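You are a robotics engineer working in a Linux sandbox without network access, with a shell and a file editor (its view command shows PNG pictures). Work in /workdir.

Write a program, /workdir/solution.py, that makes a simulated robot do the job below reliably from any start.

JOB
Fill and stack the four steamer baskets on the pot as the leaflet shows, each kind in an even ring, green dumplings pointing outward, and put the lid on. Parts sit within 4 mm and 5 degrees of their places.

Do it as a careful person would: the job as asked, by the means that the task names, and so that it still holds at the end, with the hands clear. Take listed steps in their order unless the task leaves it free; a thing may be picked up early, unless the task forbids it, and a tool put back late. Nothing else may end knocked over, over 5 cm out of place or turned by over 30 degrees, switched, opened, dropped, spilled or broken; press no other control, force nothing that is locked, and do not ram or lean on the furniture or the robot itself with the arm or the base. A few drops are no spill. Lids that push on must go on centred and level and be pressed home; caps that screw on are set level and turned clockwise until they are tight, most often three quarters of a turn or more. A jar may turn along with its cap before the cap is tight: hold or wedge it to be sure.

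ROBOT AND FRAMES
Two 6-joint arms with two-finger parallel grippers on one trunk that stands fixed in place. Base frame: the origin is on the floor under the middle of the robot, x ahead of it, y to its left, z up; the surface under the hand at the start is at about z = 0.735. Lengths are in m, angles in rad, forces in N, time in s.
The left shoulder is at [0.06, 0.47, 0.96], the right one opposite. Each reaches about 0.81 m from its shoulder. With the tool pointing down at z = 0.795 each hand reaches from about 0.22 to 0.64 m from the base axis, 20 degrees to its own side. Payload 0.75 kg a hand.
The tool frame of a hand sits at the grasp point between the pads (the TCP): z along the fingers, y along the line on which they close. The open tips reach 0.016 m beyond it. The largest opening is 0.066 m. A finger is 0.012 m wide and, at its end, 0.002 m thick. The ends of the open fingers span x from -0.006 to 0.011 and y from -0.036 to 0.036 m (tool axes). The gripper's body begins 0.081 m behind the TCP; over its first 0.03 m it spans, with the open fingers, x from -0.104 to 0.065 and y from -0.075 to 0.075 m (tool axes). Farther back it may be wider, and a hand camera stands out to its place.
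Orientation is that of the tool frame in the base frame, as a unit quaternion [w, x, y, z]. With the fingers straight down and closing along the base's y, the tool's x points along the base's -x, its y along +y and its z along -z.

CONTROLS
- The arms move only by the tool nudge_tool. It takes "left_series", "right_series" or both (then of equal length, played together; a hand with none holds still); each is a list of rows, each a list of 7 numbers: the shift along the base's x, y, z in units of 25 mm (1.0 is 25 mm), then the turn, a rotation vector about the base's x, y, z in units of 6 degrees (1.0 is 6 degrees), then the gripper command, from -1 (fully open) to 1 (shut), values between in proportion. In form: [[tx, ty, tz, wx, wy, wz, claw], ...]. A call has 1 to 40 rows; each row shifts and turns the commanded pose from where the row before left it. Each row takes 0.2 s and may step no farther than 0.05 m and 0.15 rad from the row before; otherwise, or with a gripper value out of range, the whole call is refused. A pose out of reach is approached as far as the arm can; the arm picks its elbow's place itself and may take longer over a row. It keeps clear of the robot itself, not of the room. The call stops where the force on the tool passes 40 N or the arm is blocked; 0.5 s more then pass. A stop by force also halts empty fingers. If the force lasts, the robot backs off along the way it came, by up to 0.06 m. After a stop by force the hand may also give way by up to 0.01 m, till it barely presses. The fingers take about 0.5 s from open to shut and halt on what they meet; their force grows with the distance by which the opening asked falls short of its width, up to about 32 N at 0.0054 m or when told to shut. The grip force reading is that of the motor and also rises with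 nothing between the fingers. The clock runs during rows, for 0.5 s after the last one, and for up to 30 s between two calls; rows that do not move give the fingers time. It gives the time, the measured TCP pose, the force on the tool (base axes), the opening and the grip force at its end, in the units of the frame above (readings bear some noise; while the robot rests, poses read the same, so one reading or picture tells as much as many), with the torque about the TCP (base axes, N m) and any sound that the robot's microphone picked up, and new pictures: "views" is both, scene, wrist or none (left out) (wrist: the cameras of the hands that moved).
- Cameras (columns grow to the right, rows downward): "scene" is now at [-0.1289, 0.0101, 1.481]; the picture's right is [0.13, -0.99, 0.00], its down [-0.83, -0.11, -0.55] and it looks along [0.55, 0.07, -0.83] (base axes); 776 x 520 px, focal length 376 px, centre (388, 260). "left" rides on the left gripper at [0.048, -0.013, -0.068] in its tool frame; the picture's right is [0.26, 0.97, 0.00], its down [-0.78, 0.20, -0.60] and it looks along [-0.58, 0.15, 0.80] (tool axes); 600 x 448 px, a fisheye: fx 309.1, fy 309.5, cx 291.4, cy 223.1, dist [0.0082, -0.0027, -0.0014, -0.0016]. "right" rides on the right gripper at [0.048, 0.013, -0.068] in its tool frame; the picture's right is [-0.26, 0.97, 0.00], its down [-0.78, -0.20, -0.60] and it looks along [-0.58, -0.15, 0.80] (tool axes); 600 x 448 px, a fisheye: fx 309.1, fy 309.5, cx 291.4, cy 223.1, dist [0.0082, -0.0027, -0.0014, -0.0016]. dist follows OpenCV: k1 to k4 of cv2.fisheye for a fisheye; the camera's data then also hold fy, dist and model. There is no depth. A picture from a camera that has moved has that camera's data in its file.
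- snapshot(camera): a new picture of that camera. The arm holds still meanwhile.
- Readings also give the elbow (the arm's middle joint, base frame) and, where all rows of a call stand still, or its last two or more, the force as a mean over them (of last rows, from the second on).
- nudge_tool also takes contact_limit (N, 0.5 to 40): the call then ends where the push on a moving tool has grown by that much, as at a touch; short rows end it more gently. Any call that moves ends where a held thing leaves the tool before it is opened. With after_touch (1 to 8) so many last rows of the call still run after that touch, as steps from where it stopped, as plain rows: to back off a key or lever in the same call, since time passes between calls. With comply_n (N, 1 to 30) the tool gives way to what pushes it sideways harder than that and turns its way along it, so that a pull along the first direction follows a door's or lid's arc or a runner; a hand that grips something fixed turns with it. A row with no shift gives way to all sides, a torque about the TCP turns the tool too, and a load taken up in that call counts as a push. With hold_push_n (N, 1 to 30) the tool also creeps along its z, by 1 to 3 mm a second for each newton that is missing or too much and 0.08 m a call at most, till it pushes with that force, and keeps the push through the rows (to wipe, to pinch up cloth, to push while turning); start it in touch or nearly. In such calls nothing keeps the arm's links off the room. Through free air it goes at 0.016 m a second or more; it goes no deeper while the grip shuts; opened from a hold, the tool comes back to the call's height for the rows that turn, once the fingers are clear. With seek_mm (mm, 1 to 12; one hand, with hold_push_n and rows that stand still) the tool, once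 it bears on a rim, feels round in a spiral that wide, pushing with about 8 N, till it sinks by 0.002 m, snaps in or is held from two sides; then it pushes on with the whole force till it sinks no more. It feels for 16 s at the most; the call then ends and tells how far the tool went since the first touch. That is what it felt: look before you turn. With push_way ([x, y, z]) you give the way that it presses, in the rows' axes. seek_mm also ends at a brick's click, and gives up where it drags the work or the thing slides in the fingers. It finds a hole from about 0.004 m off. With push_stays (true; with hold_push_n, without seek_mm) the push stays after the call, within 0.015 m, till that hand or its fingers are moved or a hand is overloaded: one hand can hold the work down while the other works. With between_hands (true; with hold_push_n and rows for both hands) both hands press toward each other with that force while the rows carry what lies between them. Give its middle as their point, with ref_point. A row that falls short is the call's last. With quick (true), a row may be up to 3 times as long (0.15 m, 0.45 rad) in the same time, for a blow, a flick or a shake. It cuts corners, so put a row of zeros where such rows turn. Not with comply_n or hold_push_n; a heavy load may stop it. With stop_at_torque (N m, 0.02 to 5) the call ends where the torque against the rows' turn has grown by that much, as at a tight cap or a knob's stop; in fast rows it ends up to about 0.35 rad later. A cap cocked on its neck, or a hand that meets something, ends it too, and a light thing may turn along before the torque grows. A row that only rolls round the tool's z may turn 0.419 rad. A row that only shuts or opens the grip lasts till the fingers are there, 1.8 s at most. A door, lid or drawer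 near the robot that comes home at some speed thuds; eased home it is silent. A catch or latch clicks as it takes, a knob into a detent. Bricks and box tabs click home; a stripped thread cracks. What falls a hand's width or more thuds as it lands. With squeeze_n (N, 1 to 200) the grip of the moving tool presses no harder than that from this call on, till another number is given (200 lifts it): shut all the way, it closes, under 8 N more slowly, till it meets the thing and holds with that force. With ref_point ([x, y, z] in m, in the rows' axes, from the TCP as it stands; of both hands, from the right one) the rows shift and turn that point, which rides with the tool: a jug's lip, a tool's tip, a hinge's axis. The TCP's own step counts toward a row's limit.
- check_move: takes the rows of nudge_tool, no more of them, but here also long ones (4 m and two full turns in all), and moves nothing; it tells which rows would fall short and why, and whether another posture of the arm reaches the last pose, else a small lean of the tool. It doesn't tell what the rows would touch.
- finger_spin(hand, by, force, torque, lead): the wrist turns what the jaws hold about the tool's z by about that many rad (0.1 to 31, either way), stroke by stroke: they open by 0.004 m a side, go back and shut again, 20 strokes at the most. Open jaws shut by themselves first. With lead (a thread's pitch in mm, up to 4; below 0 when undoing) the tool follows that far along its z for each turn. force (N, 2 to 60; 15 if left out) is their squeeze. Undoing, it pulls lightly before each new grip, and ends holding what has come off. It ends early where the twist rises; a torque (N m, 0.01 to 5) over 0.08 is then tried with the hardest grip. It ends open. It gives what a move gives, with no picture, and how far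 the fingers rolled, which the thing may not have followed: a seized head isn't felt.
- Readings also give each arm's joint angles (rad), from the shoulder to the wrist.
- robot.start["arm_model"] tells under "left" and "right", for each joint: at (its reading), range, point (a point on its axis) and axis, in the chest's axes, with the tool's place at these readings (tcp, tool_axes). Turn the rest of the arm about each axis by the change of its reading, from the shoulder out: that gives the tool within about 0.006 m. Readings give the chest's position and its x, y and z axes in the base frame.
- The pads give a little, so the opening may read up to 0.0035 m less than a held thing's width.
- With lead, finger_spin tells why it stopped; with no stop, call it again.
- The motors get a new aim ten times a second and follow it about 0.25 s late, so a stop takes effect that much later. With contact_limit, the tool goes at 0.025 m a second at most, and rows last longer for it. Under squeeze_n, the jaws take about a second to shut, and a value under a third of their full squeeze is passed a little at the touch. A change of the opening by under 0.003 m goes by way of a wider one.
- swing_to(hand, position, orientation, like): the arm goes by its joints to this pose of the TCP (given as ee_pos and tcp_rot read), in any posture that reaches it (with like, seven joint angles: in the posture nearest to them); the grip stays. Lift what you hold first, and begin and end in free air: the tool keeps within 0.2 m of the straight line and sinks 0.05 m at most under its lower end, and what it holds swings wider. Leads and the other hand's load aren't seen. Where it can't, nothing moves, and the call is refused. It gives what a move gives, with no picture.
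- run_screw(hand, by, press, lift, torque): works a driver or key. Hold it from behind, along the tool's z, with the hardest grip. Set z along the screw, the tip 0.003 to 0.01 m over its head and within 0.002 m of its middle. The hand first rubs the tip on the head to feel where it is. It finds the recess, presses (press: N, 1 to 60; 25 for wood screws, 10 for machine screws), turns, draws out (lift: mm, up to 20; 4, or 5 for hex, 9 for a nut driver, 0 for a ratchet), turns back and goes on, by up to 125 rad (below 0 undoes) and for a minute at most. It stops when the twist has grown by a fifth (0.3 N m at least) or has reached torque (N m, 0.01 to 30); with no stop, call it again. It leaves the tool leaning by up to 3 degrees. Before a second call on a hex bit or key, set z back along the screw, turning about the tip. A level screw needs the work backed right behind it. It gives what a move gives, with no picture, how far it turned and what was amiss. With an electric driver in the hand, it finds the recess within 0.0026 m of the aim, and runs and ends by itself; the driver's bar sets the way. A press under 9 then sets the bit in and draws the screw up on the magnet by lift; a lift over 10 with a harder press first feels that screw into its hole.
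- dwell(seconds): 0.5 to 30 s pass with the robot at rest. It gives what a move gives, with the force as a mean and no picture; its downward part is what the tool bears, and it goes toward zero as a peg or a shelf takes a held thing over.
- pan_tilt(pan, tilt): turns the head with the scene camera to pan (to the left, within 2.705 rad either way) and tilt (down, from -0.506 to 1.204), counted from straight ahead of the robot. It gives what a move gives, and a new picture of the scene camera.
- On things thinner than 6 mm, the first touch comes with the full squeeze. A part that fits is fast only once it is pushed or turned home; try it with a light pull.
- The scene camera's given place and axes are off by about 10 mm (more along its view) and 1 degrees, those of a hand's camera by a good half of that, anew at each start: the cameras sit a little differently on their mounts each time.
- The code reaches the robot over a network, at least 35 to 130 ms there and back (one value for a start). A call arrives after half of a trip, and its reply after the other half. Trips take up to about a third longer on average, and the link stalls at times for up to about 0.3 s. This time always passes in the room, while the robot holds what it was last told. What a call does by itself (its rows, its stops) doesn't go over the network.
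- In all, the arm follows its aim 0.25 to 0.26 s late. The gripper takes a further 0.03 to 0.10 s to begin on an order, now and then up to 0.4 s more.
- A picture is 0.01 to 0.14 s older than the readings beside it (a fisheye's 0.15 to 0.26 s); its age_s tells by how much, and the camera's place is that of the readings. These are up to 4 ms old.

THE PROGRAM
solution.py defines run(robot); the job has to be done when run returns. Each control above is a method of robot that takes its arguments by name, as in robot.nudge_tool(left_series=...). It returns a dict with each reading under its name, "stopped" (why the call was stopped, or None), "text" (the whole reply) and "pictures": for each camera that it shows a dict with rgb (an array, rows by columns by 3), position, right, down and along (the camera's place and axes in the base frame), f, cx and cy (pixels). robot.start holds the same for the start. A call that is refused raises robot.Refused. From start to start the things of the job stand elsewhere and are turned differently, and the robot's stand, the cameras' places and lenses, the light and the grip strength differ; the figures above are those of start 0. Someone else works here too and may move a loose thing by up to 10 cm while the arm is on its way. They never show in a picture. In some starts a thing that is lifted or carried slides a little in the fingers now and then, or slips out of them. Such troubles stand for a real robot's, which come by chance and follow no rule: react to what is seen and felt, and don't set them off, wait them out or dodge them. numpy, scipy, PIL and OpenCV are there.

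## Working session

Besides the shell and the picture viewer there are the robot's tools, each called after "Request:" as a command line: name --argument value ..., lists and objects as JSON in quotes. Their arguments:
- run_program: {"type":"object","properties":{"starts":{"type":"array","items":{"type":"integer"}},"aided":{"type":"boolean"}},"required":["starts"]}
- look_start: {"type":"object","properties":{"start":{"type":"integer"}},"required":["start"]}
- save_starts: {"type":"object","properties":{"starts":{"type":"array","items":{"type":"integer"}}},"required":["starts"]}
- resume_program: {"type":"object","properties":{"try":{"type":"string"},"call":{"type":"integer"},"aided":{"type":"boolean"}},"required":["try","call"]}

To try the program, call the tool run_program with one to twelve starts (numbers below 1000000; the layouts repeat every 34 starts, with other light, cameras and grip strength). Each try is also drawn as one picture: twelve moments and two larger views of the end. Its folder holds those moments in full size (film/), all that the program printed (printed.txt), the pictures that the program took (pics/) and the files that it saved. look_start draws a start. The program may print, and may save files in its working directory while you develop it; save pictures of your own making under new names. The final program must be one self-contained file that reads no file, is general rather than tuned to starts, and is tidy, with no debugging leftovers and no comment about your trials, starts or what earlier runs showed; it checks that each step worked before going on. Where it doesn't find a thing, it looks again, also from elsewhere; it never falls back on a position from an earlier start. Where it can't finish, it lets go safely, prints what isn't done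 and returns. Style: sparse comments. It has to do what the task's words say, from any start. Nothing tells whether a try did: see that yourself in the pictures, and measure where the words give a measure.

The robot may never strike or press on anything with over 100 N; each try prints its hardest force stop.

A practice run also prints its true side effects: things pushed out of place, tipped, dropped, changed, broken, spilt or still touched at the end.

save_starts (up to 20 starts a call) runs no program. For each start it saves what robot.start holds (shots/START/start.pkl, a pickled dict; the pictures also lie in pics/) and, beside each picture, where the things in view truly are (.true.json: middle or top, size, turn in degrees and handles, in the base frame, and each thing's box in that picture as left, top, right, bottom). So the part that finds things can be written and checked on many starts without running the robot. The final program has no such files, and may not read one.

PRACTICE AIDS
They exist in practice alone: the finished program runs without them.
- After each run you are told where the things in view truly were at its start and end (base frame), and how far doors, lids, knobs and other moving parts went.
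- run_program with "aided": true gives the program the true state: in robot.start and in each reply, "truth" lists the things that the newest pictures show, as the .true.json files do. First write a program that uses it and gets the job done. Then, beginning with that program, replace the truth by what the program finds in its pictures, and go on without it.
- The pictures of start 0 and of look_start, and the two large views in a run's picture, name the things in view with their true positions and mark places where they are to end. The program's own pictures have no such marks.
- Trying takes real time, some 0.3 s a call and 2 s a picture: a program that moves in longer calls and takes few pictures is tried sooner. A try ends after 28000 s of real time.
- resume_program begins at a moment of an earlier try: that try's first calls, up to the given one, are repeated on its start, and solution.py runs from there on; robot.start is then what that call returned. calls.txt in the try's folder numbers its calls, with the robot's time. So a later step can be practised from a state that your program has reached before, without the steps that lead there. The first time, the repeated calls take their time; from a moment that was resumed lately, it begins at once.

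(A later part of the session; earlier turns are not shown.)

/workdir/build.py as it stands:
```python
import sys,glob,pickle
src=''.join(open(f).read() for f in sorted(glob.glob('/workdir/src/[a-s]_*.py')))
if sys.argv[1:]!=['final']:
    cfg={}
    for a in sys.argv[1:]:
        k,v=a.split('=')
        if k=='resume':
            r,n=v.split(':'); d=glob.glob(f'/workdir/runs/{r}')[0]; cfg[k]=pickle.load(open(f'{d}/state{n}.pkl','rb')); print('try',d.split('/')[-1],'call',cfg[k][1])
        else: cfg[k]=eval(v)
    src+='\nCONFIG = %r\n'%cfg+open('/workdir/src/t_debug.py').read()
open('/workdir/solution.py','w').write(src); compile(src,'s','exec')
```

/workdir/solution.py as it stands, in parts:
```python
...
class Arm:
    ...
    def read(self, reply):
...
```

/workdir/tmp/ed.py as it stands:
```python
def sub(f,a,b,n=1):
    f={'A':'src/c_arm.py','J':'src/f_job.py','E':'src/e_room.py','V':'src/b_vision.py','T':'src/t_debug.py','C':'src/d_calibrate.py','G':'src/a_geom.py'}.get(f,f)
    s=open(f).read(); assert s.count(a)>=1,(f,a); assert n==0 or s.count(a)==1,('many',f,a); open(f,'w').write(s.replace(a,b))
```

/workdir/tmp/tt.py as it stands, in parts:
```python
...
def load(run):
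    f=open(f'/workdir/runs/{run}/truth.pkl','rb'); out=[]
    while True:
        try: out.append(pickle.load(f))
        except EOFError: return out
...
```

Request:
run_program --starts '[1,3,4,9,16,20,24,32,6,11,27,29]' --aided true

```text
start 1: the program ran to its end; ended at 0 s after 0 calls; force stops 0; side effects: none; picture: runs/033_start1/film.png
truly, at the start (base frame, m): steamer pot middle [0.542, 0.125, 0.784], turned -90.0 degrees; bamboo steamer basket middle [0.378, 0.487, 0.774], turned -90.0 degrees; frozen white bun middle [0.34, -0.035, 0.763], turned 0.0 degrees; frozen white bun middle [0.319, -0.127, 0.763], turned 4.0 degrees; frozen white bun middle [0.301, -0.195, 0.763], turned 24.0 degrees; bamboo steamer basket middle [0.378, 0.307, 0.774], turned -53.0 degrees; frozen yellow corn cone middle [0.597, -0.248, 0.764], turned -88.0 degrees; frozen yellow corn cone middle [0.42, -0.115, 0.764], turned -3.0 degrees; frozen yellow corn cone middle [0.42, -0.195, 0.764], turned -9.0 degrees; frozen yellow corn cone middle [0.42, -0.275, 0.764], turned -3.0 degrees; bamboo steamer basket middle [0.586, 0.583, 0.773], turned 30.0 degrees; frozen green dumpling middle [0.531, -0.054, 0.761], turned 158.0 degrees; frozen green dumpling middle [0.484, -0.132, 0.761], turned 149.0 degrees; frozen green dumpling middle [0.502, -0.276, 0.761], turned -170.0 degrees; frozen green dumpling middle [0.339, -0.29, 0.761], turned 115.0 degrees; bamboo steamer basket middle [0.556, 0.307, 0.774], turned 21.0 degrees
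truly, at the end (base frame, m): steamer pot middle [0.542, 0.125, 0.784], turned -90.0 degrees; bamboo steamer basket middle [0.378, 0.487, 0.774], turned -90.0 degrees; frozen white bun middle [0.34, -0.035, 0.763], turned 0.0 degrees; frozen white bun middle [0.319, -0.127, 0.763], turned 4.0 degrees; frozen white bun middle [0.301, -0.195, 0.763], turned 24.0 degrees; bamboo steamer basket middle [0.378, 0.307, 0.774], turned -53.0 degrees; frozen yellow corn cone middle [0.597, -0.248, 0.764], turned -88.0 degrees; frozen yellow corn cone middle [0.42, -0.115, 0.764], turned -3.0 degrees; frozen yellow corn cone middle [0.42, -0.195, 0.764], turned -9.0 degrees; frozen yellow corn cone middle [0.42, -0.275, 0.764], turned -3.0 degrees; bamboo steamer basket middle [0.586, 0.583, 0.773], turned 30.0 degrees; frozen green dumpling middle [0.531, -0.054, 0.761], turned 158.0 degrees; frozen green dumpling middle [0.484, -0.132, 0.761], turned 149.0 degrees; frozen green dumpling middle [0.502, -0.276, 0.761], turned -170.0 degrees; frozen green dumpling middle [0.339, -0.29, 0.761], turned 115.0 degrees; bamboo steamer basket middle [0.556, 0.307, 0.774], turned 21.0 degrees
FAILED at finding the things PicklingError("Can't pickle <class '<run_path>.Mishap'>: import of module '<run_path>' failed")

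start 3: the program ran to its end; ended at 0 s after 0 calls; force stops 0; side effects: none; picture: runs/033_start3/film.png
truly, at the start (base frame, m): steamer pot middle [0.542, 0.125, 0.784], turned -90.0 degrees; bamboo steamer basket middle [0.364, 0.565, 0.774], turned 123.0 degrees; frozen white bun middle [0.352, -0.301, 0.763], turned 179.0 degrees; frozen white bun middle [0.34, -0.115, 0.763], turned -9.0 degrees; frozen white bun middle [0.34, -0.195, 0.763], turned -5.0 degrees; bamboo steamer basket middle [0.378, 0.307, 0.774], turned -53.0 degrees; frozen yellow corn cone middle [0.51, -0.101, 0.764], turned 81.0 degrees; frozen yellow corn cone middle [0.42, -0.115, 0.764], turned -3.0 degrees; frozen yellow corn cone middle [0.42, -0.195, 0.764], turned -9.0 degrees; frozen yellow corn cone middle [0.42, -0.275, 0.764], turned -3.0 degrees; bamboo steamer basket middle [0.595, 0.536, 0.774], turned 17.0 degrees; frozen green dumpling middle [0.479, -0.029, 0.761], turned 140.0 degrees; frozen green dumpling middle [0.586, -0.038, 0.761], turned 11.0 degrees; frozen green dumpling middle [0.516, -0.201, 0.761], turned -38.0 degrees; frozen green dumpling middle [0.406, -0.048, 0.761], turned -138.0 degrees; bamboo steamer basket middle [0.556, 0.307, 0.774], turned 21.0 degrees
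truly, at the end (base frame, m): steamer pot middle [0.542, 0.125, 0.784], turned -90.0 degrees; bamboo steamer basket middle [0.364, 0.565, 0.774], turned 123.0 degrees; frozen white bun middle [0.352, -0.301, 0.763], turned 179.0 degrees; frozen white bun middle [0.34, -0.115, 0.763], turned -9.0 degrees; frozen white bun middle [0.34, -0.195, 0.763], turned -5.0 degrees; bamboo steamer basket middle [0.378, 0.307, 0.774], turned -53.0 degrees; frozen yellow corn cone middle [0.51, -0.101, 0.764], turned 81.0 degrees; frozen yellow corn cone middle [0.42, -0.115, 0.764], turned -3.0 degrees; frozen yellow corn cone middle [0.42, -0.195, 0.764], turned -9.0 degrees; frozen yellow corn cone middle [0.42, -0.275, 0.764], turned -3.0 degrees; bamboo steamer basket middle [0.595, 0.536, 0.774], turned 17.0 degrees; frozen green dumpling middle [0.479, -0.029, 0.761], turned 140.0 degrees; frozen green dumpling middle [0.586, -0.038, 0.761], turned 11.0 degrees; frozen green dumpling middle [0.516, -0.201, 0.761], turned -38.0 degrees; frozen green dumpling middle [0.406, -0.048, 0.761], turned -138.0 degrees; bamboo steamer basket middle [0.556, 0.307, 0.774], turned 21.0 degrees
FAILED at finding the things PicklingError("Can't pickle <class '<run_path>.Mishap'>: import of module '<run_path>' failed")

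start 4: the program ran to its end; ended at 0 s after 0 calls; force stops 0; side effects: none; picture: runs/033_start4/film.png
truly, at the start (base frame, m): steamer pot middle [0.594, 0.078, 0.784], turned -90.0 degrees; bamboo steamer basket middle [0.428, 0.439, 0.774], turned -90.0 degrees; frozen white bun middle [0.393, -0.083, 0.763], turned 0.0 degrees; frozen white bun middle [0.409, -0.331, 0.763], turned 79.0 degrees; frozen white bun middle [0.393, -0.243, 0.763], turned -5.0 degrees; bamboo steamer basket middle [0.429, 0.259, 0.774], turned -53.0 degrees; frozen yellow corn cone middle [0.363, -0.152, 0.764], turned -41.0 degrees; frozen yellow corn cone middle [0.473, -0.163, 0.764], turned -2.0 degrees; frozen yellow corn cone middle [0.473, -0.243, 0.764], turned -9.0 degrees; frozen yellow corn cone middle [0.474, -0.323, 0.764], turned -2.0 degrees; bamboo steamer basket middle [0.606, 0.44, 0.774], turned -16.0 degrees; frozen green dumpling middle [0.583, -0.072, 0.761], turned 97.0 degrees; frozen green dumpling middle [0.547, -0.14, 0.761], turned -29.0 degrees; frozen green dumpling middle [0.559, -0.221, 0.761], turned 145.0 degrees; frozen green dumpling middle [0.554, -0.322, 0.761], turned -8.0 degrees; bamboo steamer basket middle [0.607, 0.26, 0.774], turned 21.0 degrees
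truly, at the end (base frame, m): steamer pot middle [0.594, 0.078, 0.784], turned -90.0 degrees; bamboo steamer basket middle [0.428, 0.439, 0.774], turned -90.0 degrees; frozen white bun middle [0.393, -0.083, 0.763], turned 0.0 degrees; frozen white bun middle [0.409, -0.331, 0.763], turned 79.0 degrees; frozen white bun middle [0.393, -0.243, 0.763], turned -5.0 degrees; bamboo steamer basket middle [0.429, 0.259, 0.774], turned -53.0 degrees; frozen yellow corn cone middle [0.363, -0.152, 0.764], turned -41.0 degrees; frozen yellow corn cone middle [0.473, -0.163, 0.764], turned -2.0 degrees; frozen yellow corn cone middle [0.473, -0.243, 0.764], turned -9.0 degrees; frozen yellow corn cone middle [0.474, -0.323, 0.764], turned -2.0 degrees; bamboo steamer basket middle [0.606, 0.44, 0.774], turned -16.0 degrees; frozen green dumpling middle [0.583, -0.072, 0.761], turned 97.0 degrees; frozen green dumpling middle [0.547, -0.14, 0.761], turned -29.0 degrees; frozen green dumpling middle [0.559, -0.221, 0.761], turned 145.0 degrees; frozen green dumpling middle [0.554, -0.322, 0.761], turned -8.0 degrees; bamboo steamer basket middle [0.607, 0.26, 0.774], turned 21.0 degrees
FAILED at finding the things PicklingError("Can't pickle <class '<run_path>.Mishap'>: import of module '<run_path>' failed")

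start 9: the program ran to its end; ended at 0 s after 0 calls; force stops 0; side effects: none; picture: runs/033_start9/film.png
truly, at the start (base frame, m): steamer pot middle [0.542, 0.125, 0.784], turned -90.0 degrees; bamboo steamer basket middle [0.358, 0.588, 0.773], turned -37.0 degrees; frozen white bun middle [0.296, -0.032, 0.763], turned 101.0 degrees; frozen white bun middle [0.312, -0.118, 0.763], turned 110.0 degrees; frozen white bun middle [0.34, -0.195, 0.763], turned -5.0 degrees; bamboo steamer basket middle [0.378, 0.307, 0.774], turned -53.0 degrees; frozen yellow corn cone middle [0.376, -0.013, 0.764], turned -36.0 degrees; frozen yellow corn cone middle [0.42, -0.115, 0.764], turned -3.0 degrees; frozen yellow corn cone middle [0.42, -0.195, 0.764], turned -9.0 degrees; frozen yellow corn cone middle [0.42, -0.275, 0.764], turned -3.0 degrees; bamboo steamer basket middle [0.621, 0.549, 0.774], turned 116.0 degrees; frozen green dumpling middle [0.477, -0.08, 0.761], turned -102.0 degrees; frozen green dumpling middle [0.303, -0.29, 0.761], turned 98.0 degrees; frozen green dumpling middle [0.586, -0.113, 0.761], turned -62.0 degrees; frozen green dumpling middle [0.51, -0.237, 0.761], turned 77.0 degrees; bamboo steamer basket middle [0.556, 0.307, 0.774], turned 21.0 degrees
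truly, at the end (base frame, m): steamer pot middle [0.542, 0.125, 0.784], turned -90.0 degrees; bamboo steamer basket middle [0.358, 0.588, 0.773], turned -37.0 degrees; frozen white bun middle [0.296, -0.032, 0.763], turned 101.0 degrees; frozen white bun middle [0.312, -0.118, 0.763], turned 110.0 degrees; frozen white bun middle [0.34, -0.195, 0.763], turned -5.0 degrees; bamboo steamer basket middle [0.378, 0.307, 0.774], turned -53.0 degrees; frozen yellow corn cone middle [0.376, -0.013, 0.764], turned -36.0 degrees; frozen yellow corn cone middle [0.42, -0.115, 0.764], turned -3.0 degrees; frozen yellow corn cone middle [0.42, -0.195, 0.764], turned -9.0 degrees; frozen yellow corn cone middle [0.42, -0.275, 0.764], turned -3.0 degrees; bamboo steamer basket middle [0.621, 0.549, 0.774], turned 116.0 degrees; frozen green dumpling middle [0.477, -0.08, 0.761], turned -102.0 degrees; frozen green dumpling middle [0.303, -0.29, 0.761], turned 98.0 degrees; frozen green dumpling middle [0.586, -0.113, 0.761], turned -62.0 degrees; frozen green dumpling middle [0.51, -0.237, 0.761], turned 77.0 degrees; bamboo steamer basket middle [0.556, 0.307, 0.774], turned 21.0 degrees
FAILED at finding the things PicklingError("Can't pickle <class '<run_path>.Mishap'>: import of module '<run_path>' failed")

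start 16: the program ran to its end; ended at 0 s after 0 calls; force stops 0; side effects: none; picture: runs/033_start16/film.png
truly, at the start (base frame, m): steamer pot middle [0.542, 0.025, 0.784], turned -90.0 degrees; bamboo steamer basket middle [0.343, 0.458, 0.774], turned -16.0 degrees; frozen white bun middle [0.302, -0.123, 0.763], turned -172.0 degrees; frozen white bun middle [0.313, -0.2, 0.763], turned 83.0 degrees; frozen white bun middle [0.34, -0.295, 0.763], turned -5.0 degrees; bamboo steamer basket middle [0.378, 0.207, 0.774], turned -53.0 degrees; frozen yellow corn cone middle [0.404, -0.153, 0.764], turned -162.0 degrees; frozen yellow corn cone middle [0.42, -0.215, 0.764], turned -2.0 degrees; frozen yellow corn cone middle [0.42, -0.295, 0.764], turned -9.0 degrees; frozen yellow corn cone middle [0.42, -0.375, 0.764], turned -3.0 degrees; bamboo steamer basket middle [0.634, 0.435, 0.774], turned -2.0 degrees; frozen green dumpling middle [0.5, -0.135, 0.761], turned 8.0 degrees; frozen green dumpling middle [0.518, -0.197, 0.761], turned -116.0 degrees; frozen green dumpling middle [0.34, -0.366, 0.761], turned -104.0 degrees; frozen green dumpling middle [0.5, -0.332, 0.761], turned -75.0 degrees; bamboo steamer basket middle [0.556, 0.207, 0.774], turned 21.0 degrees
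truly, at the end (base frame, m): steamer pot middle [0.542, 0.025, 0.784], turned -90.0 degrees; bamboo steamer basket middle [0.343, 0.458, 0.774], turned -16.0 degrees; frozen white bun middle [0.302, -0.123, 0.763], turned -172.0 degrees; frozen white bun middle [0.313, -0.2, 0.763], turned 83.0 degrees; frozen white bun middle [0.34, -0.295, 0.763], turned -5.0 degrees; bamboo steamer basket middle [0.378, 0.207, 0.774], turned -53.0 degrees; frozen yellow corn cone middle [0.404, -0.153, 0.764], turned -162.0 degrees; frozen yellow corn cone middle [0.42, -0.215, 0.764], turned -2.0 degrees; frozen yellow corn cone middle [0.42, -0.295, 0.764], turned -9.0 degrees; frozen yellow corn cone middle [0.42, -0.375, 0.764], turned -3.0 degrees; bamboo steamer basket middle [0.634, 0.435, 0.774], turned -2.0 degrees; frozen green dumpling middle [0.5, -0.135, 0.761], turned 8.0 degrees; frozen green dumpling middle [0.518, -0.197, 0.761], turned -116.0 degrees; frozen green dumpling middle [0.34, -0.366, 0.761], turned -104.0 degrees; frozen green dumpling middle [0.5, -0.332, 0.761], turned -75.0 degrees; bamboo steamer basket middle [0.556, 0.207, 0.774], turned 21.0 degrees
FAILED at finding the things PicklingError("Can't pickle <class '<run_path>.Mishap'>: import of module '<run_path>' failed")

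start 20: the program ran to its end; ended at 0 s after 0 calls; force stops 0; side effects: none; picture: runs/033_start20/film.png
truly, at the start (base frame, m): steamer pot middle [0.592, 0.175, 0.784], turned -90.0 degrees; bamboo steamer basket middle [0.424, 0.578, 0.774], turned 4.0 degrees; frozen white bun middle [0.361, 0.034, 0.763], turned -31.0 degrees; frozen white bun middle [0.347, -0.222, 0.763], turned -50.0 degrees; frozen white bun middle [0.39, -0.145, 0.763], turned -5.0 degrees; bamboo steamer basket middle [0.428, 0.357, 0.774], turned -53.0 degrees; frozen yellow corn cone middle [0.47, 0.015, 0.764], turned 8.0 degrees; frozen yellow corn cone middle [0.47, -0.065, 0.764], turned -3.0 degrees; frozen yellow corn cone middle [0.47, -0.145, 0.764], turned -9.0 degrees; frozen yellow corn cone middle [0.47, -0.225, 0.764], turned -3.0 degrees; bamboo steamer basket middle [0.679, 0.578, 0.774], turned -89.0 degrees; frozen green dumpling middle [0.55, 0.015, 0.761], turned 8.0 degrees; frozen green dumpling middle [0.354, -0.089, 0.761], turned -170.0 degrees; frozen green dumpling middle [0.563, -0.163, 0.761], turned 180.0 degrees; frozen green dumpling middle [0.629, -0.002, 0.761], turned 42.0 degrees; bamboo steamer basket middle [0.606, 0.357, 0.774], turned 21.0 degrees
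truly, at the end (base frame, m): steamer pot middle [0.592, 0.175, 0.784], turned -90.0 degrees; bamboo steamer basket middle [0.424, 0.578, 0.774], turned 4.0 degrees; frozen white bun middle [0.361, 0.034, 0.763], turned -31.0 degrees; frozen white bun middle [0.347, -0.222, 0.763], turned -50.0 degrees; frozen white bun middle [0.39, -0.145, 0.763], turned -5.0 degrees; bamboo steamer basket middle [0.428, 0.357, 0.774], turned -53.0 degrees; frozen yellow corn cone middle [0.47, 0.015, 0.764], turned 8.0 degrees; frozen yellow corn cone middle [0.47, -0.065, 0.764], turned -3.0 degrees; frozen yellow corn cone middle [0.47, -0.145, 0.764], turned -9.0 degrees; frozen yellow corn cone middle [0.47, -0.225, 0.764], turned -3.0 degrees; bamboo steamer basket middle [0.679, 0.578, 0.774], turned -89.0 degrees; frozen green dumpling middle [0.55, 0.015, 0.761], turned 8.0 degrees; frozen green dumpling middle [0.354, -0.089, 0.761], turned -170.0 degrees; frozen green dumpling middle [0.563, -0.163, 0.761], turned 180.0 degrees; frozen green dumpling middle [0.629, -0.002, 0.761], turned 42.0 degrees; bamboo steamer basket middle [0.606, 0.357, 0.774], turned 21.0 degrees
FAILED at finding the things PicklingError("Can't pickle <class '<run_path>.Mishap'>: import of module '<run_path>' failed")

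start 24: the program ran to its end; ended at 0 s after 0 calls; force stops 0; side effects: none; picture: runs/033_start24/film.png
truly, at the start (base frame, m): steamer pot middle [0.541, 0.033, 0.784], turned -90.0 degrees; bamboo steamer basket middle [0.375, 0.394, 0.774], turned -90.0 degrees; frozen white bun middle [0.514, -0.387, 0.763], turned 145.0 degrees; frozen white bun middle [0.34, -0.208, 0.763], turned -8.0 degrees; frozen white bun middle [0.341, -0.288, 0.763], turned -5.0 degrees; bamboo steamer basket middle [0.376, 0.214, 0.774], turned -53.0 degrees; frozen yellow corn cone middle [0.42, -0.127, 0.764], turned 8.0 degrees; frozen yellow corn cone middle [0.42, -0.207, 0.764], turned -2.0 degrees; frozen yellow corn cone middle [0.421, -0.287, 0.764], turned -9.0 degrees; frozen yellow corn cone middle [0.421, -0.367, 0.764], turned -2.0 degrees; bamboo steamer basket middle [0.587, 0.464, 0.774], turned 55.0 degrees; frozen green dumpling middle [0.492, -0.117, 0.761], turned 32.0 degrees; frozen green dumpling middle [0.5, -0.207, 0.761], turned 6.0 degrees; frozen green dumpling middle [0.514, -0.305, 0.761], turned 103.0 degrees; frozen green dumpling middle [0.29, -0.35, 0.761], turned 149.0 degrees; bamboo steamer basket middle [0.658, 0.237, 0.774], turned 94.0 degrees
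truly, at the end (base frame, m): steamer pot middle [0.541, 0.033, 0.784], turned -90.0 degrees; bamboo steamer basket middle [0.375, 0.394, 0.774], turned -90.0 degrees; frozen white bun middle [0.514, -0.387, 0.763], turned 145.0 degrees; frozen white bun middle [0.34, -0.208, 0.763], turned -8.0 degrees; frozen white bun middle [0.341, -0.288, 0.763], turned -5.0 degrees; bamboo steamer basket middle [0.376, 0.214, 0.774], turned -53.0 degrees; frozen yellow corn cone middle [0.42, -0.127, 0.764], turned 8.0 degrees; frozen yellow corn cone middle [0.42, -0.207, 0.764], turned -2.0 degrees; frozen yellow corn cone middle [0.421, -0.287, 0.764], turned -9.0 degrees; frozen yellow corn cone middle [0.421, -0.367, 0.764], turned -2.0 degrees; bamboo steamer basket middle [0.587, 0.464, 0.774], turned 55.0 degrees; frozen green dumpling middle [0.492, -0.117, 0.761], turned 32.0 degrees; frozen green dumpling middle [0.5, -0.207, 0.761], turned 6.0 degrees; frozen green dumpling middle [0.514, -0.305, 0.761], turned 103.0 degrees; frozen green dumpling middle [0.29, -0.35, 0.761], turned 149.0 degrees; bamboo steamer basket middle [0.658, 0.237, 0.774], turned 94.0 degrees
FAILED at finding the things PicklingError("Can't pickle <class '<run_path>.Mishap'>: import of module '<run_path>' failed")

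start 32: the program ran to its end; ended at 0 s after 0 calls; force stops 0; side effects: none; picture: runs/033_start32/film.png
truly, at the start (base frame, m): steamer pot middle [0.542, 0.125, 0.784], turned -90.0 degrees; bamboo steamer basket middle [0.378, 0.487, 0.774], turned -90.0 degrees; frozen white bun middle [0.34, -0.035, 0.763], turned 0.0 degrees; frozen white bun middle [0.296, -0.12, 0.763], turned 147.0 degrees; frozen white bun middle [0.34, -0.195, 0.763], turned -5.0 degrees; bamboo steamer basket middle [0.378, 0.307, 0.774], turned -53.0 degrees; frozen yellow corn cone middle [0.606, -0.142, 0.764], turned 175.0 degrees; frozen yellow corn cone middle [0.42, -0.115, 0.764], turned -3.0 degrees; frozen yellow corn cone middle [0.42, -0.195, 0.764], turned -9.0 degrees; frozen yellow corn cone middle [0.42, -0.275, 0.764], turned -3.0 degrees; bamboo steamer basket middle [0.629, 0.546, 0.774], turned -124.0 degrees; frozen green dumpling middle [0.431, -0.013, 0.761], turned -42.0 degrees; frozen green dumpling middle [0.527, -0.25, 0.761], turned 5.0 degrees; frozen green dumpling middle [0.492, -0.117, 0.761], turned 166.0 degrees; frozen green dumpling middle [0.611, -0.304, 0.761], turned -103.0 degrees; bamboo steamer basket middle [0.556, 0.307, 0.774], turned 21.0 degrees
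truly, at the end (base frame, m): steamer pot middle [0.542, 0.125, 0.784], turned -90.0 degrees; bamboo steamer basket middle [0.378, 0.487, 0.774], turned -90.0 degrees; frozen white bun middle [0.34, -0.035, 0.763], turned 0.0 degrees; frozen white bun middle [0.296, -0.12, 0.763], turned 147.0 degrees; frozen white bun middle [0.34, -0.195, 0.763], turned -5.0 degrees; bamboo steamer basket middle [0.378, 0.307, 0.774], turned -53.0 degrees; frozen yellow corn cone middle [0.606, -0.142, 0.764], turned 175.0 degrees; frozen yellow corn cone middle [0.42, -0.115, 0.764], turned -3.0 degrees; frozen yellow corn cone middle [0.42, -0.195, 0.764], turned -9.0 degrees; frozen yellow corn cone middle [0.42, -0.275, 0.764], turned -3.0 degrees; bamboo steamer basket middle [0.629, 0.546, 0.774], turned -124.0 degrees; frozen green dumpling middle [0.431, -0.013, 0.761], turned -42.0 degrees; frozen green dumpling middle [0.527, -0.25, 0.761], turned 5.0 degrees; frozen green dumpling middle [0.492, -0.117, 0.761], turned 166.0 degrees; frozen green dumpling middle [0.611, -0.304, 0.761], turned -103.0 degrees; bamboo steamer basket middle [0.556, 0.307, 0.774], turned 21.0 degrees
FAILED at finding the things PicklingError("Can't pickle <class '<run_path>.Mishap'>: import of module '<run_path>' failed")

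start 6: the program ran to its end; ended at 0 s after 0 calls; force stops 0; side effects: none; picture: runs/033_start6/film.png
truly, at the start (base frame, m): steamer pot middle [0.592, 0.075, 0.784], turned -90.0 degrees; bamboo steamer basket middle [0.428, 0.437, 0.774], turned -90.0 degrees; frozen white bun middle [0.39, -0.085, 0.763], turned 0.0 degrees; frozen white bun middle [0.351, -0.152, 0.763], turned -108.0 degrees; frozen white bun middle [0.356, -0.243, 0.763], turned 140.0 degrees; bamboo steamer basket middle [0.428, 0.257, 0.774], turned -53.0 degrees; frozen yellow corn cone middle [0.47, -0.085, 0.764], turned 8.0 degrees; frozen yellow corn cone middle [0.47, -0.165, 0.764], turned -3.0 degrees; frozen yellow corn cone middle [0.47, -0.245, 0.764], turned -9.0 degrees; frozen yellow corn cone middle [0.47, -0.325, 0.764], turned -3.0 degrees; bamboo steamer basket middle [0.606, 0.437, 0.774], turned -16.0 degrees; frozen green dumpling middle [0.605, -0.073, 0.761], turned -143.0 degrees; frozen green dumpling middle [0.534, -0.149, 0.761], turned 27.0 degrees; frozen green dumpling middle [0.55, -0.245, 0.761], turned -5.0 degrees; frozen green dumpling middle [0.565, -0.313, 0.761], turned 117.0 degrees; bamboo steamer basket middle [0.606, 0.257, 0.774], turned 21.0 degrees
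truly, at the end (base frame, m): steamer pot middle [0.592, 0.075, 0.784], turned -90.0 degrees; bamboo steamer basket middle [0.428, 0.437, 0.774], turned -90.0 degrees; frozen white bun middle [0.39, -0.085, 0.763], turned 0.0 degrees; frozen white bun middle [0.351, -0.152, 0.763], turned -108.0 degrees; frozen white bun middle [0.356, -0.243, 0.763], turned 140.0 degrees; bamboo steamer basket middle [0.428, 0.257, 0.774], turned -53.0 degrees; frozen yellow corn cone middle [0.47, -0.085, 0.764], turned 8.0 degrees; frozen yellow corn cone middle [0.47, -0.165, 0.764], turned -3.0 degrees; frozen yellow corn cone middle [0.47, -0.245, 0.764], turned -9.0 degrees; frozen yellow corn cone middle [0.47, -0.325, 0.764], turned -3.0 degrees; bamboo steamer basket middle [0.606, 0.437, 0.774], turned -16.0 degrees; frozen green dumpling middle [0.605, -0.073, 0.761], turned -143.0 degrees; frozen green dumpling middle [0.534, -0.149, 0.761], turned 27.0 degrees; frozen green dumpling middle [0.55, -0.245, 0.761], turned -5.0 degrees; frozen green dumpling middle [0.565, -0.313, 0.761], turned 117.0 degrees; bamboo steamer basket middle [0.606, 0.257, 0.774], turned 21.0 degrees
FAILED at finding the things PicklingError("Can't pickle <class '<run_path>.Mishap'>: import of module '<run_path>' failed")

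start 11: the program ran to its end; ended at 0 s after 0 calls; force stops 0; side effects: none; picture: runs/033_start11/film.png
truly, at the start (base frame, m): steamer pot middle [0.542, 0.075, 0.784], turned -90.0 degrees; bamboo steamer basket middle [0.378, 0.437, 0.774], turned -90.0 degrees; frozen white bun middle [0.293, -0.076, 0.763], turned 8.0 degrees; frozen white bun middle [0.345, -0.229, 0.763], turned 59.0 degrees; frozen white bun middle [0.329, -0.329, 0.763], turned 50.0 degrees; bamboo steamer basket middle [0.378, 0.257, 0.774], turned -53.0 degrees; frozen yellow corn cone middle [0.42, -0.085, 0.764], turned 8.0 degrees; frozen yellow corn cone middle [0.42, -0.165, 0.764], turned -3.0 degrees; frozen yellow corn cone middle [0.42, -0.245, 0.764], turned -9.0 degrees; frozen yellow corn cone middle [0.42, -0.325, 0.764], turned -3.0 degrees; bamboo steamer basket middle [0.556, 0.437, 0.774], turned -16.0 degrees; frozen green dumpling middle [0.499, -0.052, 0.761], turned -180.0 degrees; frozen green dumpling middle [0.533, -0.186, 0.761], turned -4.0 degrees; frozen green dumpling middle [0.329, -0.143, 0.761], turned 82.0 degrees; frozen green dumpling middle [0.509, -0.346, 0.761], turned -41.0 degrees; bamboo steamer basket middle [0.556, 0.257, 0.774], turned 21.0 degrees
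truly, at the end (base frame, m): steamer pot middle [0.542, 0.075, 0.784], turned -90.0 degrees; bamboo steamer basket middle [0.378, 0.437, 0.774], turned -90.0 degrees; frozen white bun middle [0.293, -0.076, 0.763], turned 8.0 degrees; frozen white bun middle [0.345, -0.229, 0.763], turned 59.0 degrees; frozen white bun middle [0.329, -0.329, 0.763], turned 50.0 degrees; bamboo steamer basket middle [0.378, 0.257, 0.774], turned -53.0 degrees; frozen yellow corn cone middle [0.42, -0.085, 0.764], turned 8.0 degrees; frozen yellow corn cone middle [0.42, -0.165, 0.764], turned -3.0 degrees; frozen yellow corn cone middle [0.42, -0.245, 0.764], turned -9.0 degrees; frozen yellow corn cone middle [0.42, -0.325, 0.764], turned -3.0 degrees; bamboo steamer basket middle [0.556, 0.437, 0.774], turned -16.0 degrees; frozen green dumpling middle [0.499, -0.052, 0.761], turned -180.0 degrees; frozen green dumpling middle [0.533, -0.186, 0.761], turned -4.0 degrees; frozen green dumpling middle [0.329, -0.143, 0.761], turned 82.0 degrees; frozen green dumpling middle [0.509, -0.346, 0.761], turned -41.0 degrees; bamboo steamer basket middle [0.556, 0.257, 0.774], turned 21.0 degrees
FAILED at finding the things PicklingError("Can't pickle <class '<run_path>.Mishap'>: import of module '<run_path>' failed")

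start 27: the program ran to its end; ended at 0 s after 0 calls; force stops 0; side effects: none; picture: runs/033_start27/film.png
truly, at the start (base frame, m): steamer pot middle [0.541, 0.145, 0.784], turned -90.0 degrees; bamboo steamer basket middle [0.357, 0.576, 0.774], turned -176.0 degrees; frozen white bun middle [0.326, -0.027, 0.763], turned -6.0 degrees; frozen white bun middle [0.338, -0.094, 0.763], turned -9.0 degrees; frozen white bun middle [0.338, -0.174, 0.763], turned -5.0 degrees; bamboo steamer basket middle [0.377, 0.328, 0.774], turned -53.0 degrees; frozen yellow corn cone middle [0.418, -0.014, 0.764], turned 7.0 degrees; frozen yellow corn cone middle [0.418, -0.094, 0.764], turned -3.0 degrees; frozen yellow corn cone middle [0.418, -0.174, 0.764], turned -9.0 degrees; frozen yellow corn cone middle [0.418, -0.254, 0.764], turned -3.0 degrees; bamboo steamer basket middle [0.537, 0.545, 0.774], turned 179.0 degrees; frozen green dumpling middle [0.483, -0.026, 0.761], turned -155.0 degrees; frozen green dumpling middle [0.498, -0.095, 0.761], turned 6.0 degrees; frozen green dumpling middle [0.502, -0.21, 0.761], turned 54.0 degrees; frozen green dumpling middle [0.348, -0.242, 0.761], turned 56.0 degrees; bamboo steamer basket middle [0.555, 0.327, 0.774], turned 21.0 degrees
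truly, at the end (base frame, m): steamer pot middle [0.541, 0.145, 0.784], turned -90.0 degrees; bamboo steamer basket middle [0.357, 0.576, 0.774], turned -176.0 degrees; frozen white bun middle [0.326, -0.027, 0.763], turned -6.0 degrees; frozen white bun middle [0.338, -0.094, 0.763], turned -9.0 degrees; frozen white bun middle [0.338, -0.174, 0.763], turned -5.0 degrees; bamboo steamer basket middle [0.377, 0.328, 0.774], turned -53.0 degrees; frozen yellow corn cone middle [0.418, -0.014, 0.764], turned 7.0 degrees; frozen yellow corn cone middle [0.418, -0.094, 0.764], turned -3.0 degrees; frozen yellow corn cone middle [0.418, -0.174, 0.764], turned -9.0 degrees; frozen yellow corn cone middle [0.418, -0.254, 0.764], turned -3.0 degrees; bamboo steamer basket middle [0.537, 0.545, 0.774], turned 179.0 degrees; frozen green dumpling middle [0.483, -0.026, 0.761], turned -155.0 degrees; frozen green dumpling middle [0.498, -0.095, 0.761], turned 6.0 degrees; frozen green dumpling middle [0.502, -0.21, 0.761], turned 54.0 degrees; frozen green dumpling middle [0.348, -0.242, 0.761], turned 56.0 degrees; bamboo steamer basket middle [0.555, 0.327, 0.774], turned 21.0 degrees
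FAILED at finding the things PicklingError("Can't pickle <class '<run_path>.Mishap'>: import of module '<run_path>' failed")

start 29: the program ran to its end; ended at 0 s after 0 calls; force stops 0; side effects: none; picture: runs/033_start29/film.png
truly, at the start (base frame, m): steamer pot middle [0.542, 0.125, 0.784], turned -90.0 degrees; bamboo steamer basket middle [0.405, 0.567, 0.774], turned 158.0 degrees; frozen white bun middle [0.34, -0.035, 0.763], turned 0.0 degrees; frozen white bun middle [0.292, -0.215, 0.763], turned -2.0 degrees; frozen white bun middle [0.515, -0.295, 0.763], turned -23.0 degrees; bamboo steamer basket middle [0.378, 0.307, 0.774], turned -53.0 degrees; frozen yellow corn cone middle [0.42, -0.035, 0.764], turned 8.0 degrees; frozen yellow corn cone middle [0.42, -0.115, 0.764], turned -3.0 degrees; frozen yellow corn cone middle [0.42, -0.195, 0.764], turned -9.0 degrees; frozen yellow corn cone middle [0.42, -0.275, 0.764], turned -3.0 degrees; bamboo steamer basket middle [0.626, 0.525, 0.774], turned 9.0 degrees; frozen green dumpling middle [0.53, -0.049, 0.761], turned -89.0 degrees; frozen green dumpling middle [0.35, -0.125, 0.761], turned -68.0 degrees; frozen green dumpling middle [0.489, -0.186, 0.761], turned 146.0 degrees; frozen green dumpling middle [0.332, -0.296, 0.761], turned -154.0 degrees; bamboo steamer basket middle [0.556, 0.307, 0.774], turned 21.0 degrees
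truly, at the end (base frame, m): steamer pot middle [0.542, 0.125, 0.784], turned -90.0 degrees; bamboo steamer basket middle [0.405, 0.567, 0.774], turned 158.0 degrees; frozen white bun middle [0.34, -0.035, 0.763], turned 0.0 degrees; frozen white bun middle [0.292, -0.215, 0.763], turned -2.0 degrees; frozen white bun middle [0.515, -0.295, 0.763], turned -23.0 degrees; bamboo steamer basket middle [0.378, 0.307, 0.774], turned -53.0 degrees; frozen yellow corn cone middle [0.42, -0.035, 0.764], turned 8.0 degrees; frozen yellow corn cone middle [0.42, -0.115, 0.764], turned -3.0 degrees; frozen yellow corn cone middle [0.42, -0.195, 0.764], turned -9.0 degrees; frozen yellow corn cone middle [0.42, -0.275, 0.764], turned -3.0 degrees; bamboo steamer basket middle [0.626, 0.525, 0.774], turned 9.0 degrees; frozen green dumpling middle [0.53, -0.049, 0.761], turned -89.0 degrees; frozen green dumpling middle [0.35, -0.125, 0.761], turned -68.0 degrees; frozen green dumpling middle [0.489, -0.186, 0.761], turned 146.0 degrees; frozen green dumpling middle [0.332, -0.296, 0.761], turned -154.0 degrees; bamboo steamer basket middle [0.556, 0.307, 0.774], turned 21.0 degrees
FAILED at finding the things PicklingError("Can't pickle <class '<run_path>.Mishap'>: import of module '<run_path>' failed")
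```

```bash
cd /workdir; python3 - <<'E'
import sys; sys.path.insert(0,'tmp')
from ed import sub
sub('J','''        self.troubles = (Mishap, robot.Refused, ValueError, IndexError)
''','''
    @property
    def troubles(self):
        return Mishap, self.robot.Refused, ValueError, IndexError
''')
E
python3 build.py; mkdir -p tmp/sm; cd tmp/sm; python3 - <<'E'
import runpy,pickle,types,glob
g=runpy.run_path('/workdir/solution.py')
class R:
    class Refused(Exception): pass
    start=pickle.load(open(glob.glob('/workdir/shots/*/start.pkl')[0],'rb'))
g['run'](R())
E
tail -3 trace.txt; cd /workdir; python3 - <<'E'
import ast,builtins
src=open('solution.py').read(); t=ast.parse(src)
names={n.id for n in ast.walk(t) if isinstance(n,ast.Name) and isinstance(n.ctx,ast.Load)}
defs={n.id for n in ast.walk(t) if isinstance(n,ast.Name) and not isinstance(n.ctx,ast.Load)}|{n.name for n in ast.walk(t) if isinstance(n,(ast.FunctionDef,ast.ClassDef,ast.ExceptHandler))}|{n.arg for n in ast.walk(t) if isinstance(n,ast.arg)}|{(n.asname or n.name) for n in ast.walk(t) if isinstance(n,ast.alias)}
print(names-defs-set(dir(builtins)))
E
```

```text
FAILED at finding the things AttributeError("'R' object has no attribute 'nudge_tool'")
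        ~~~~~~~^^^^^^^^
AttributeError: 'R' object has no attribute 'nudge_tool'

{'experiment'}
```

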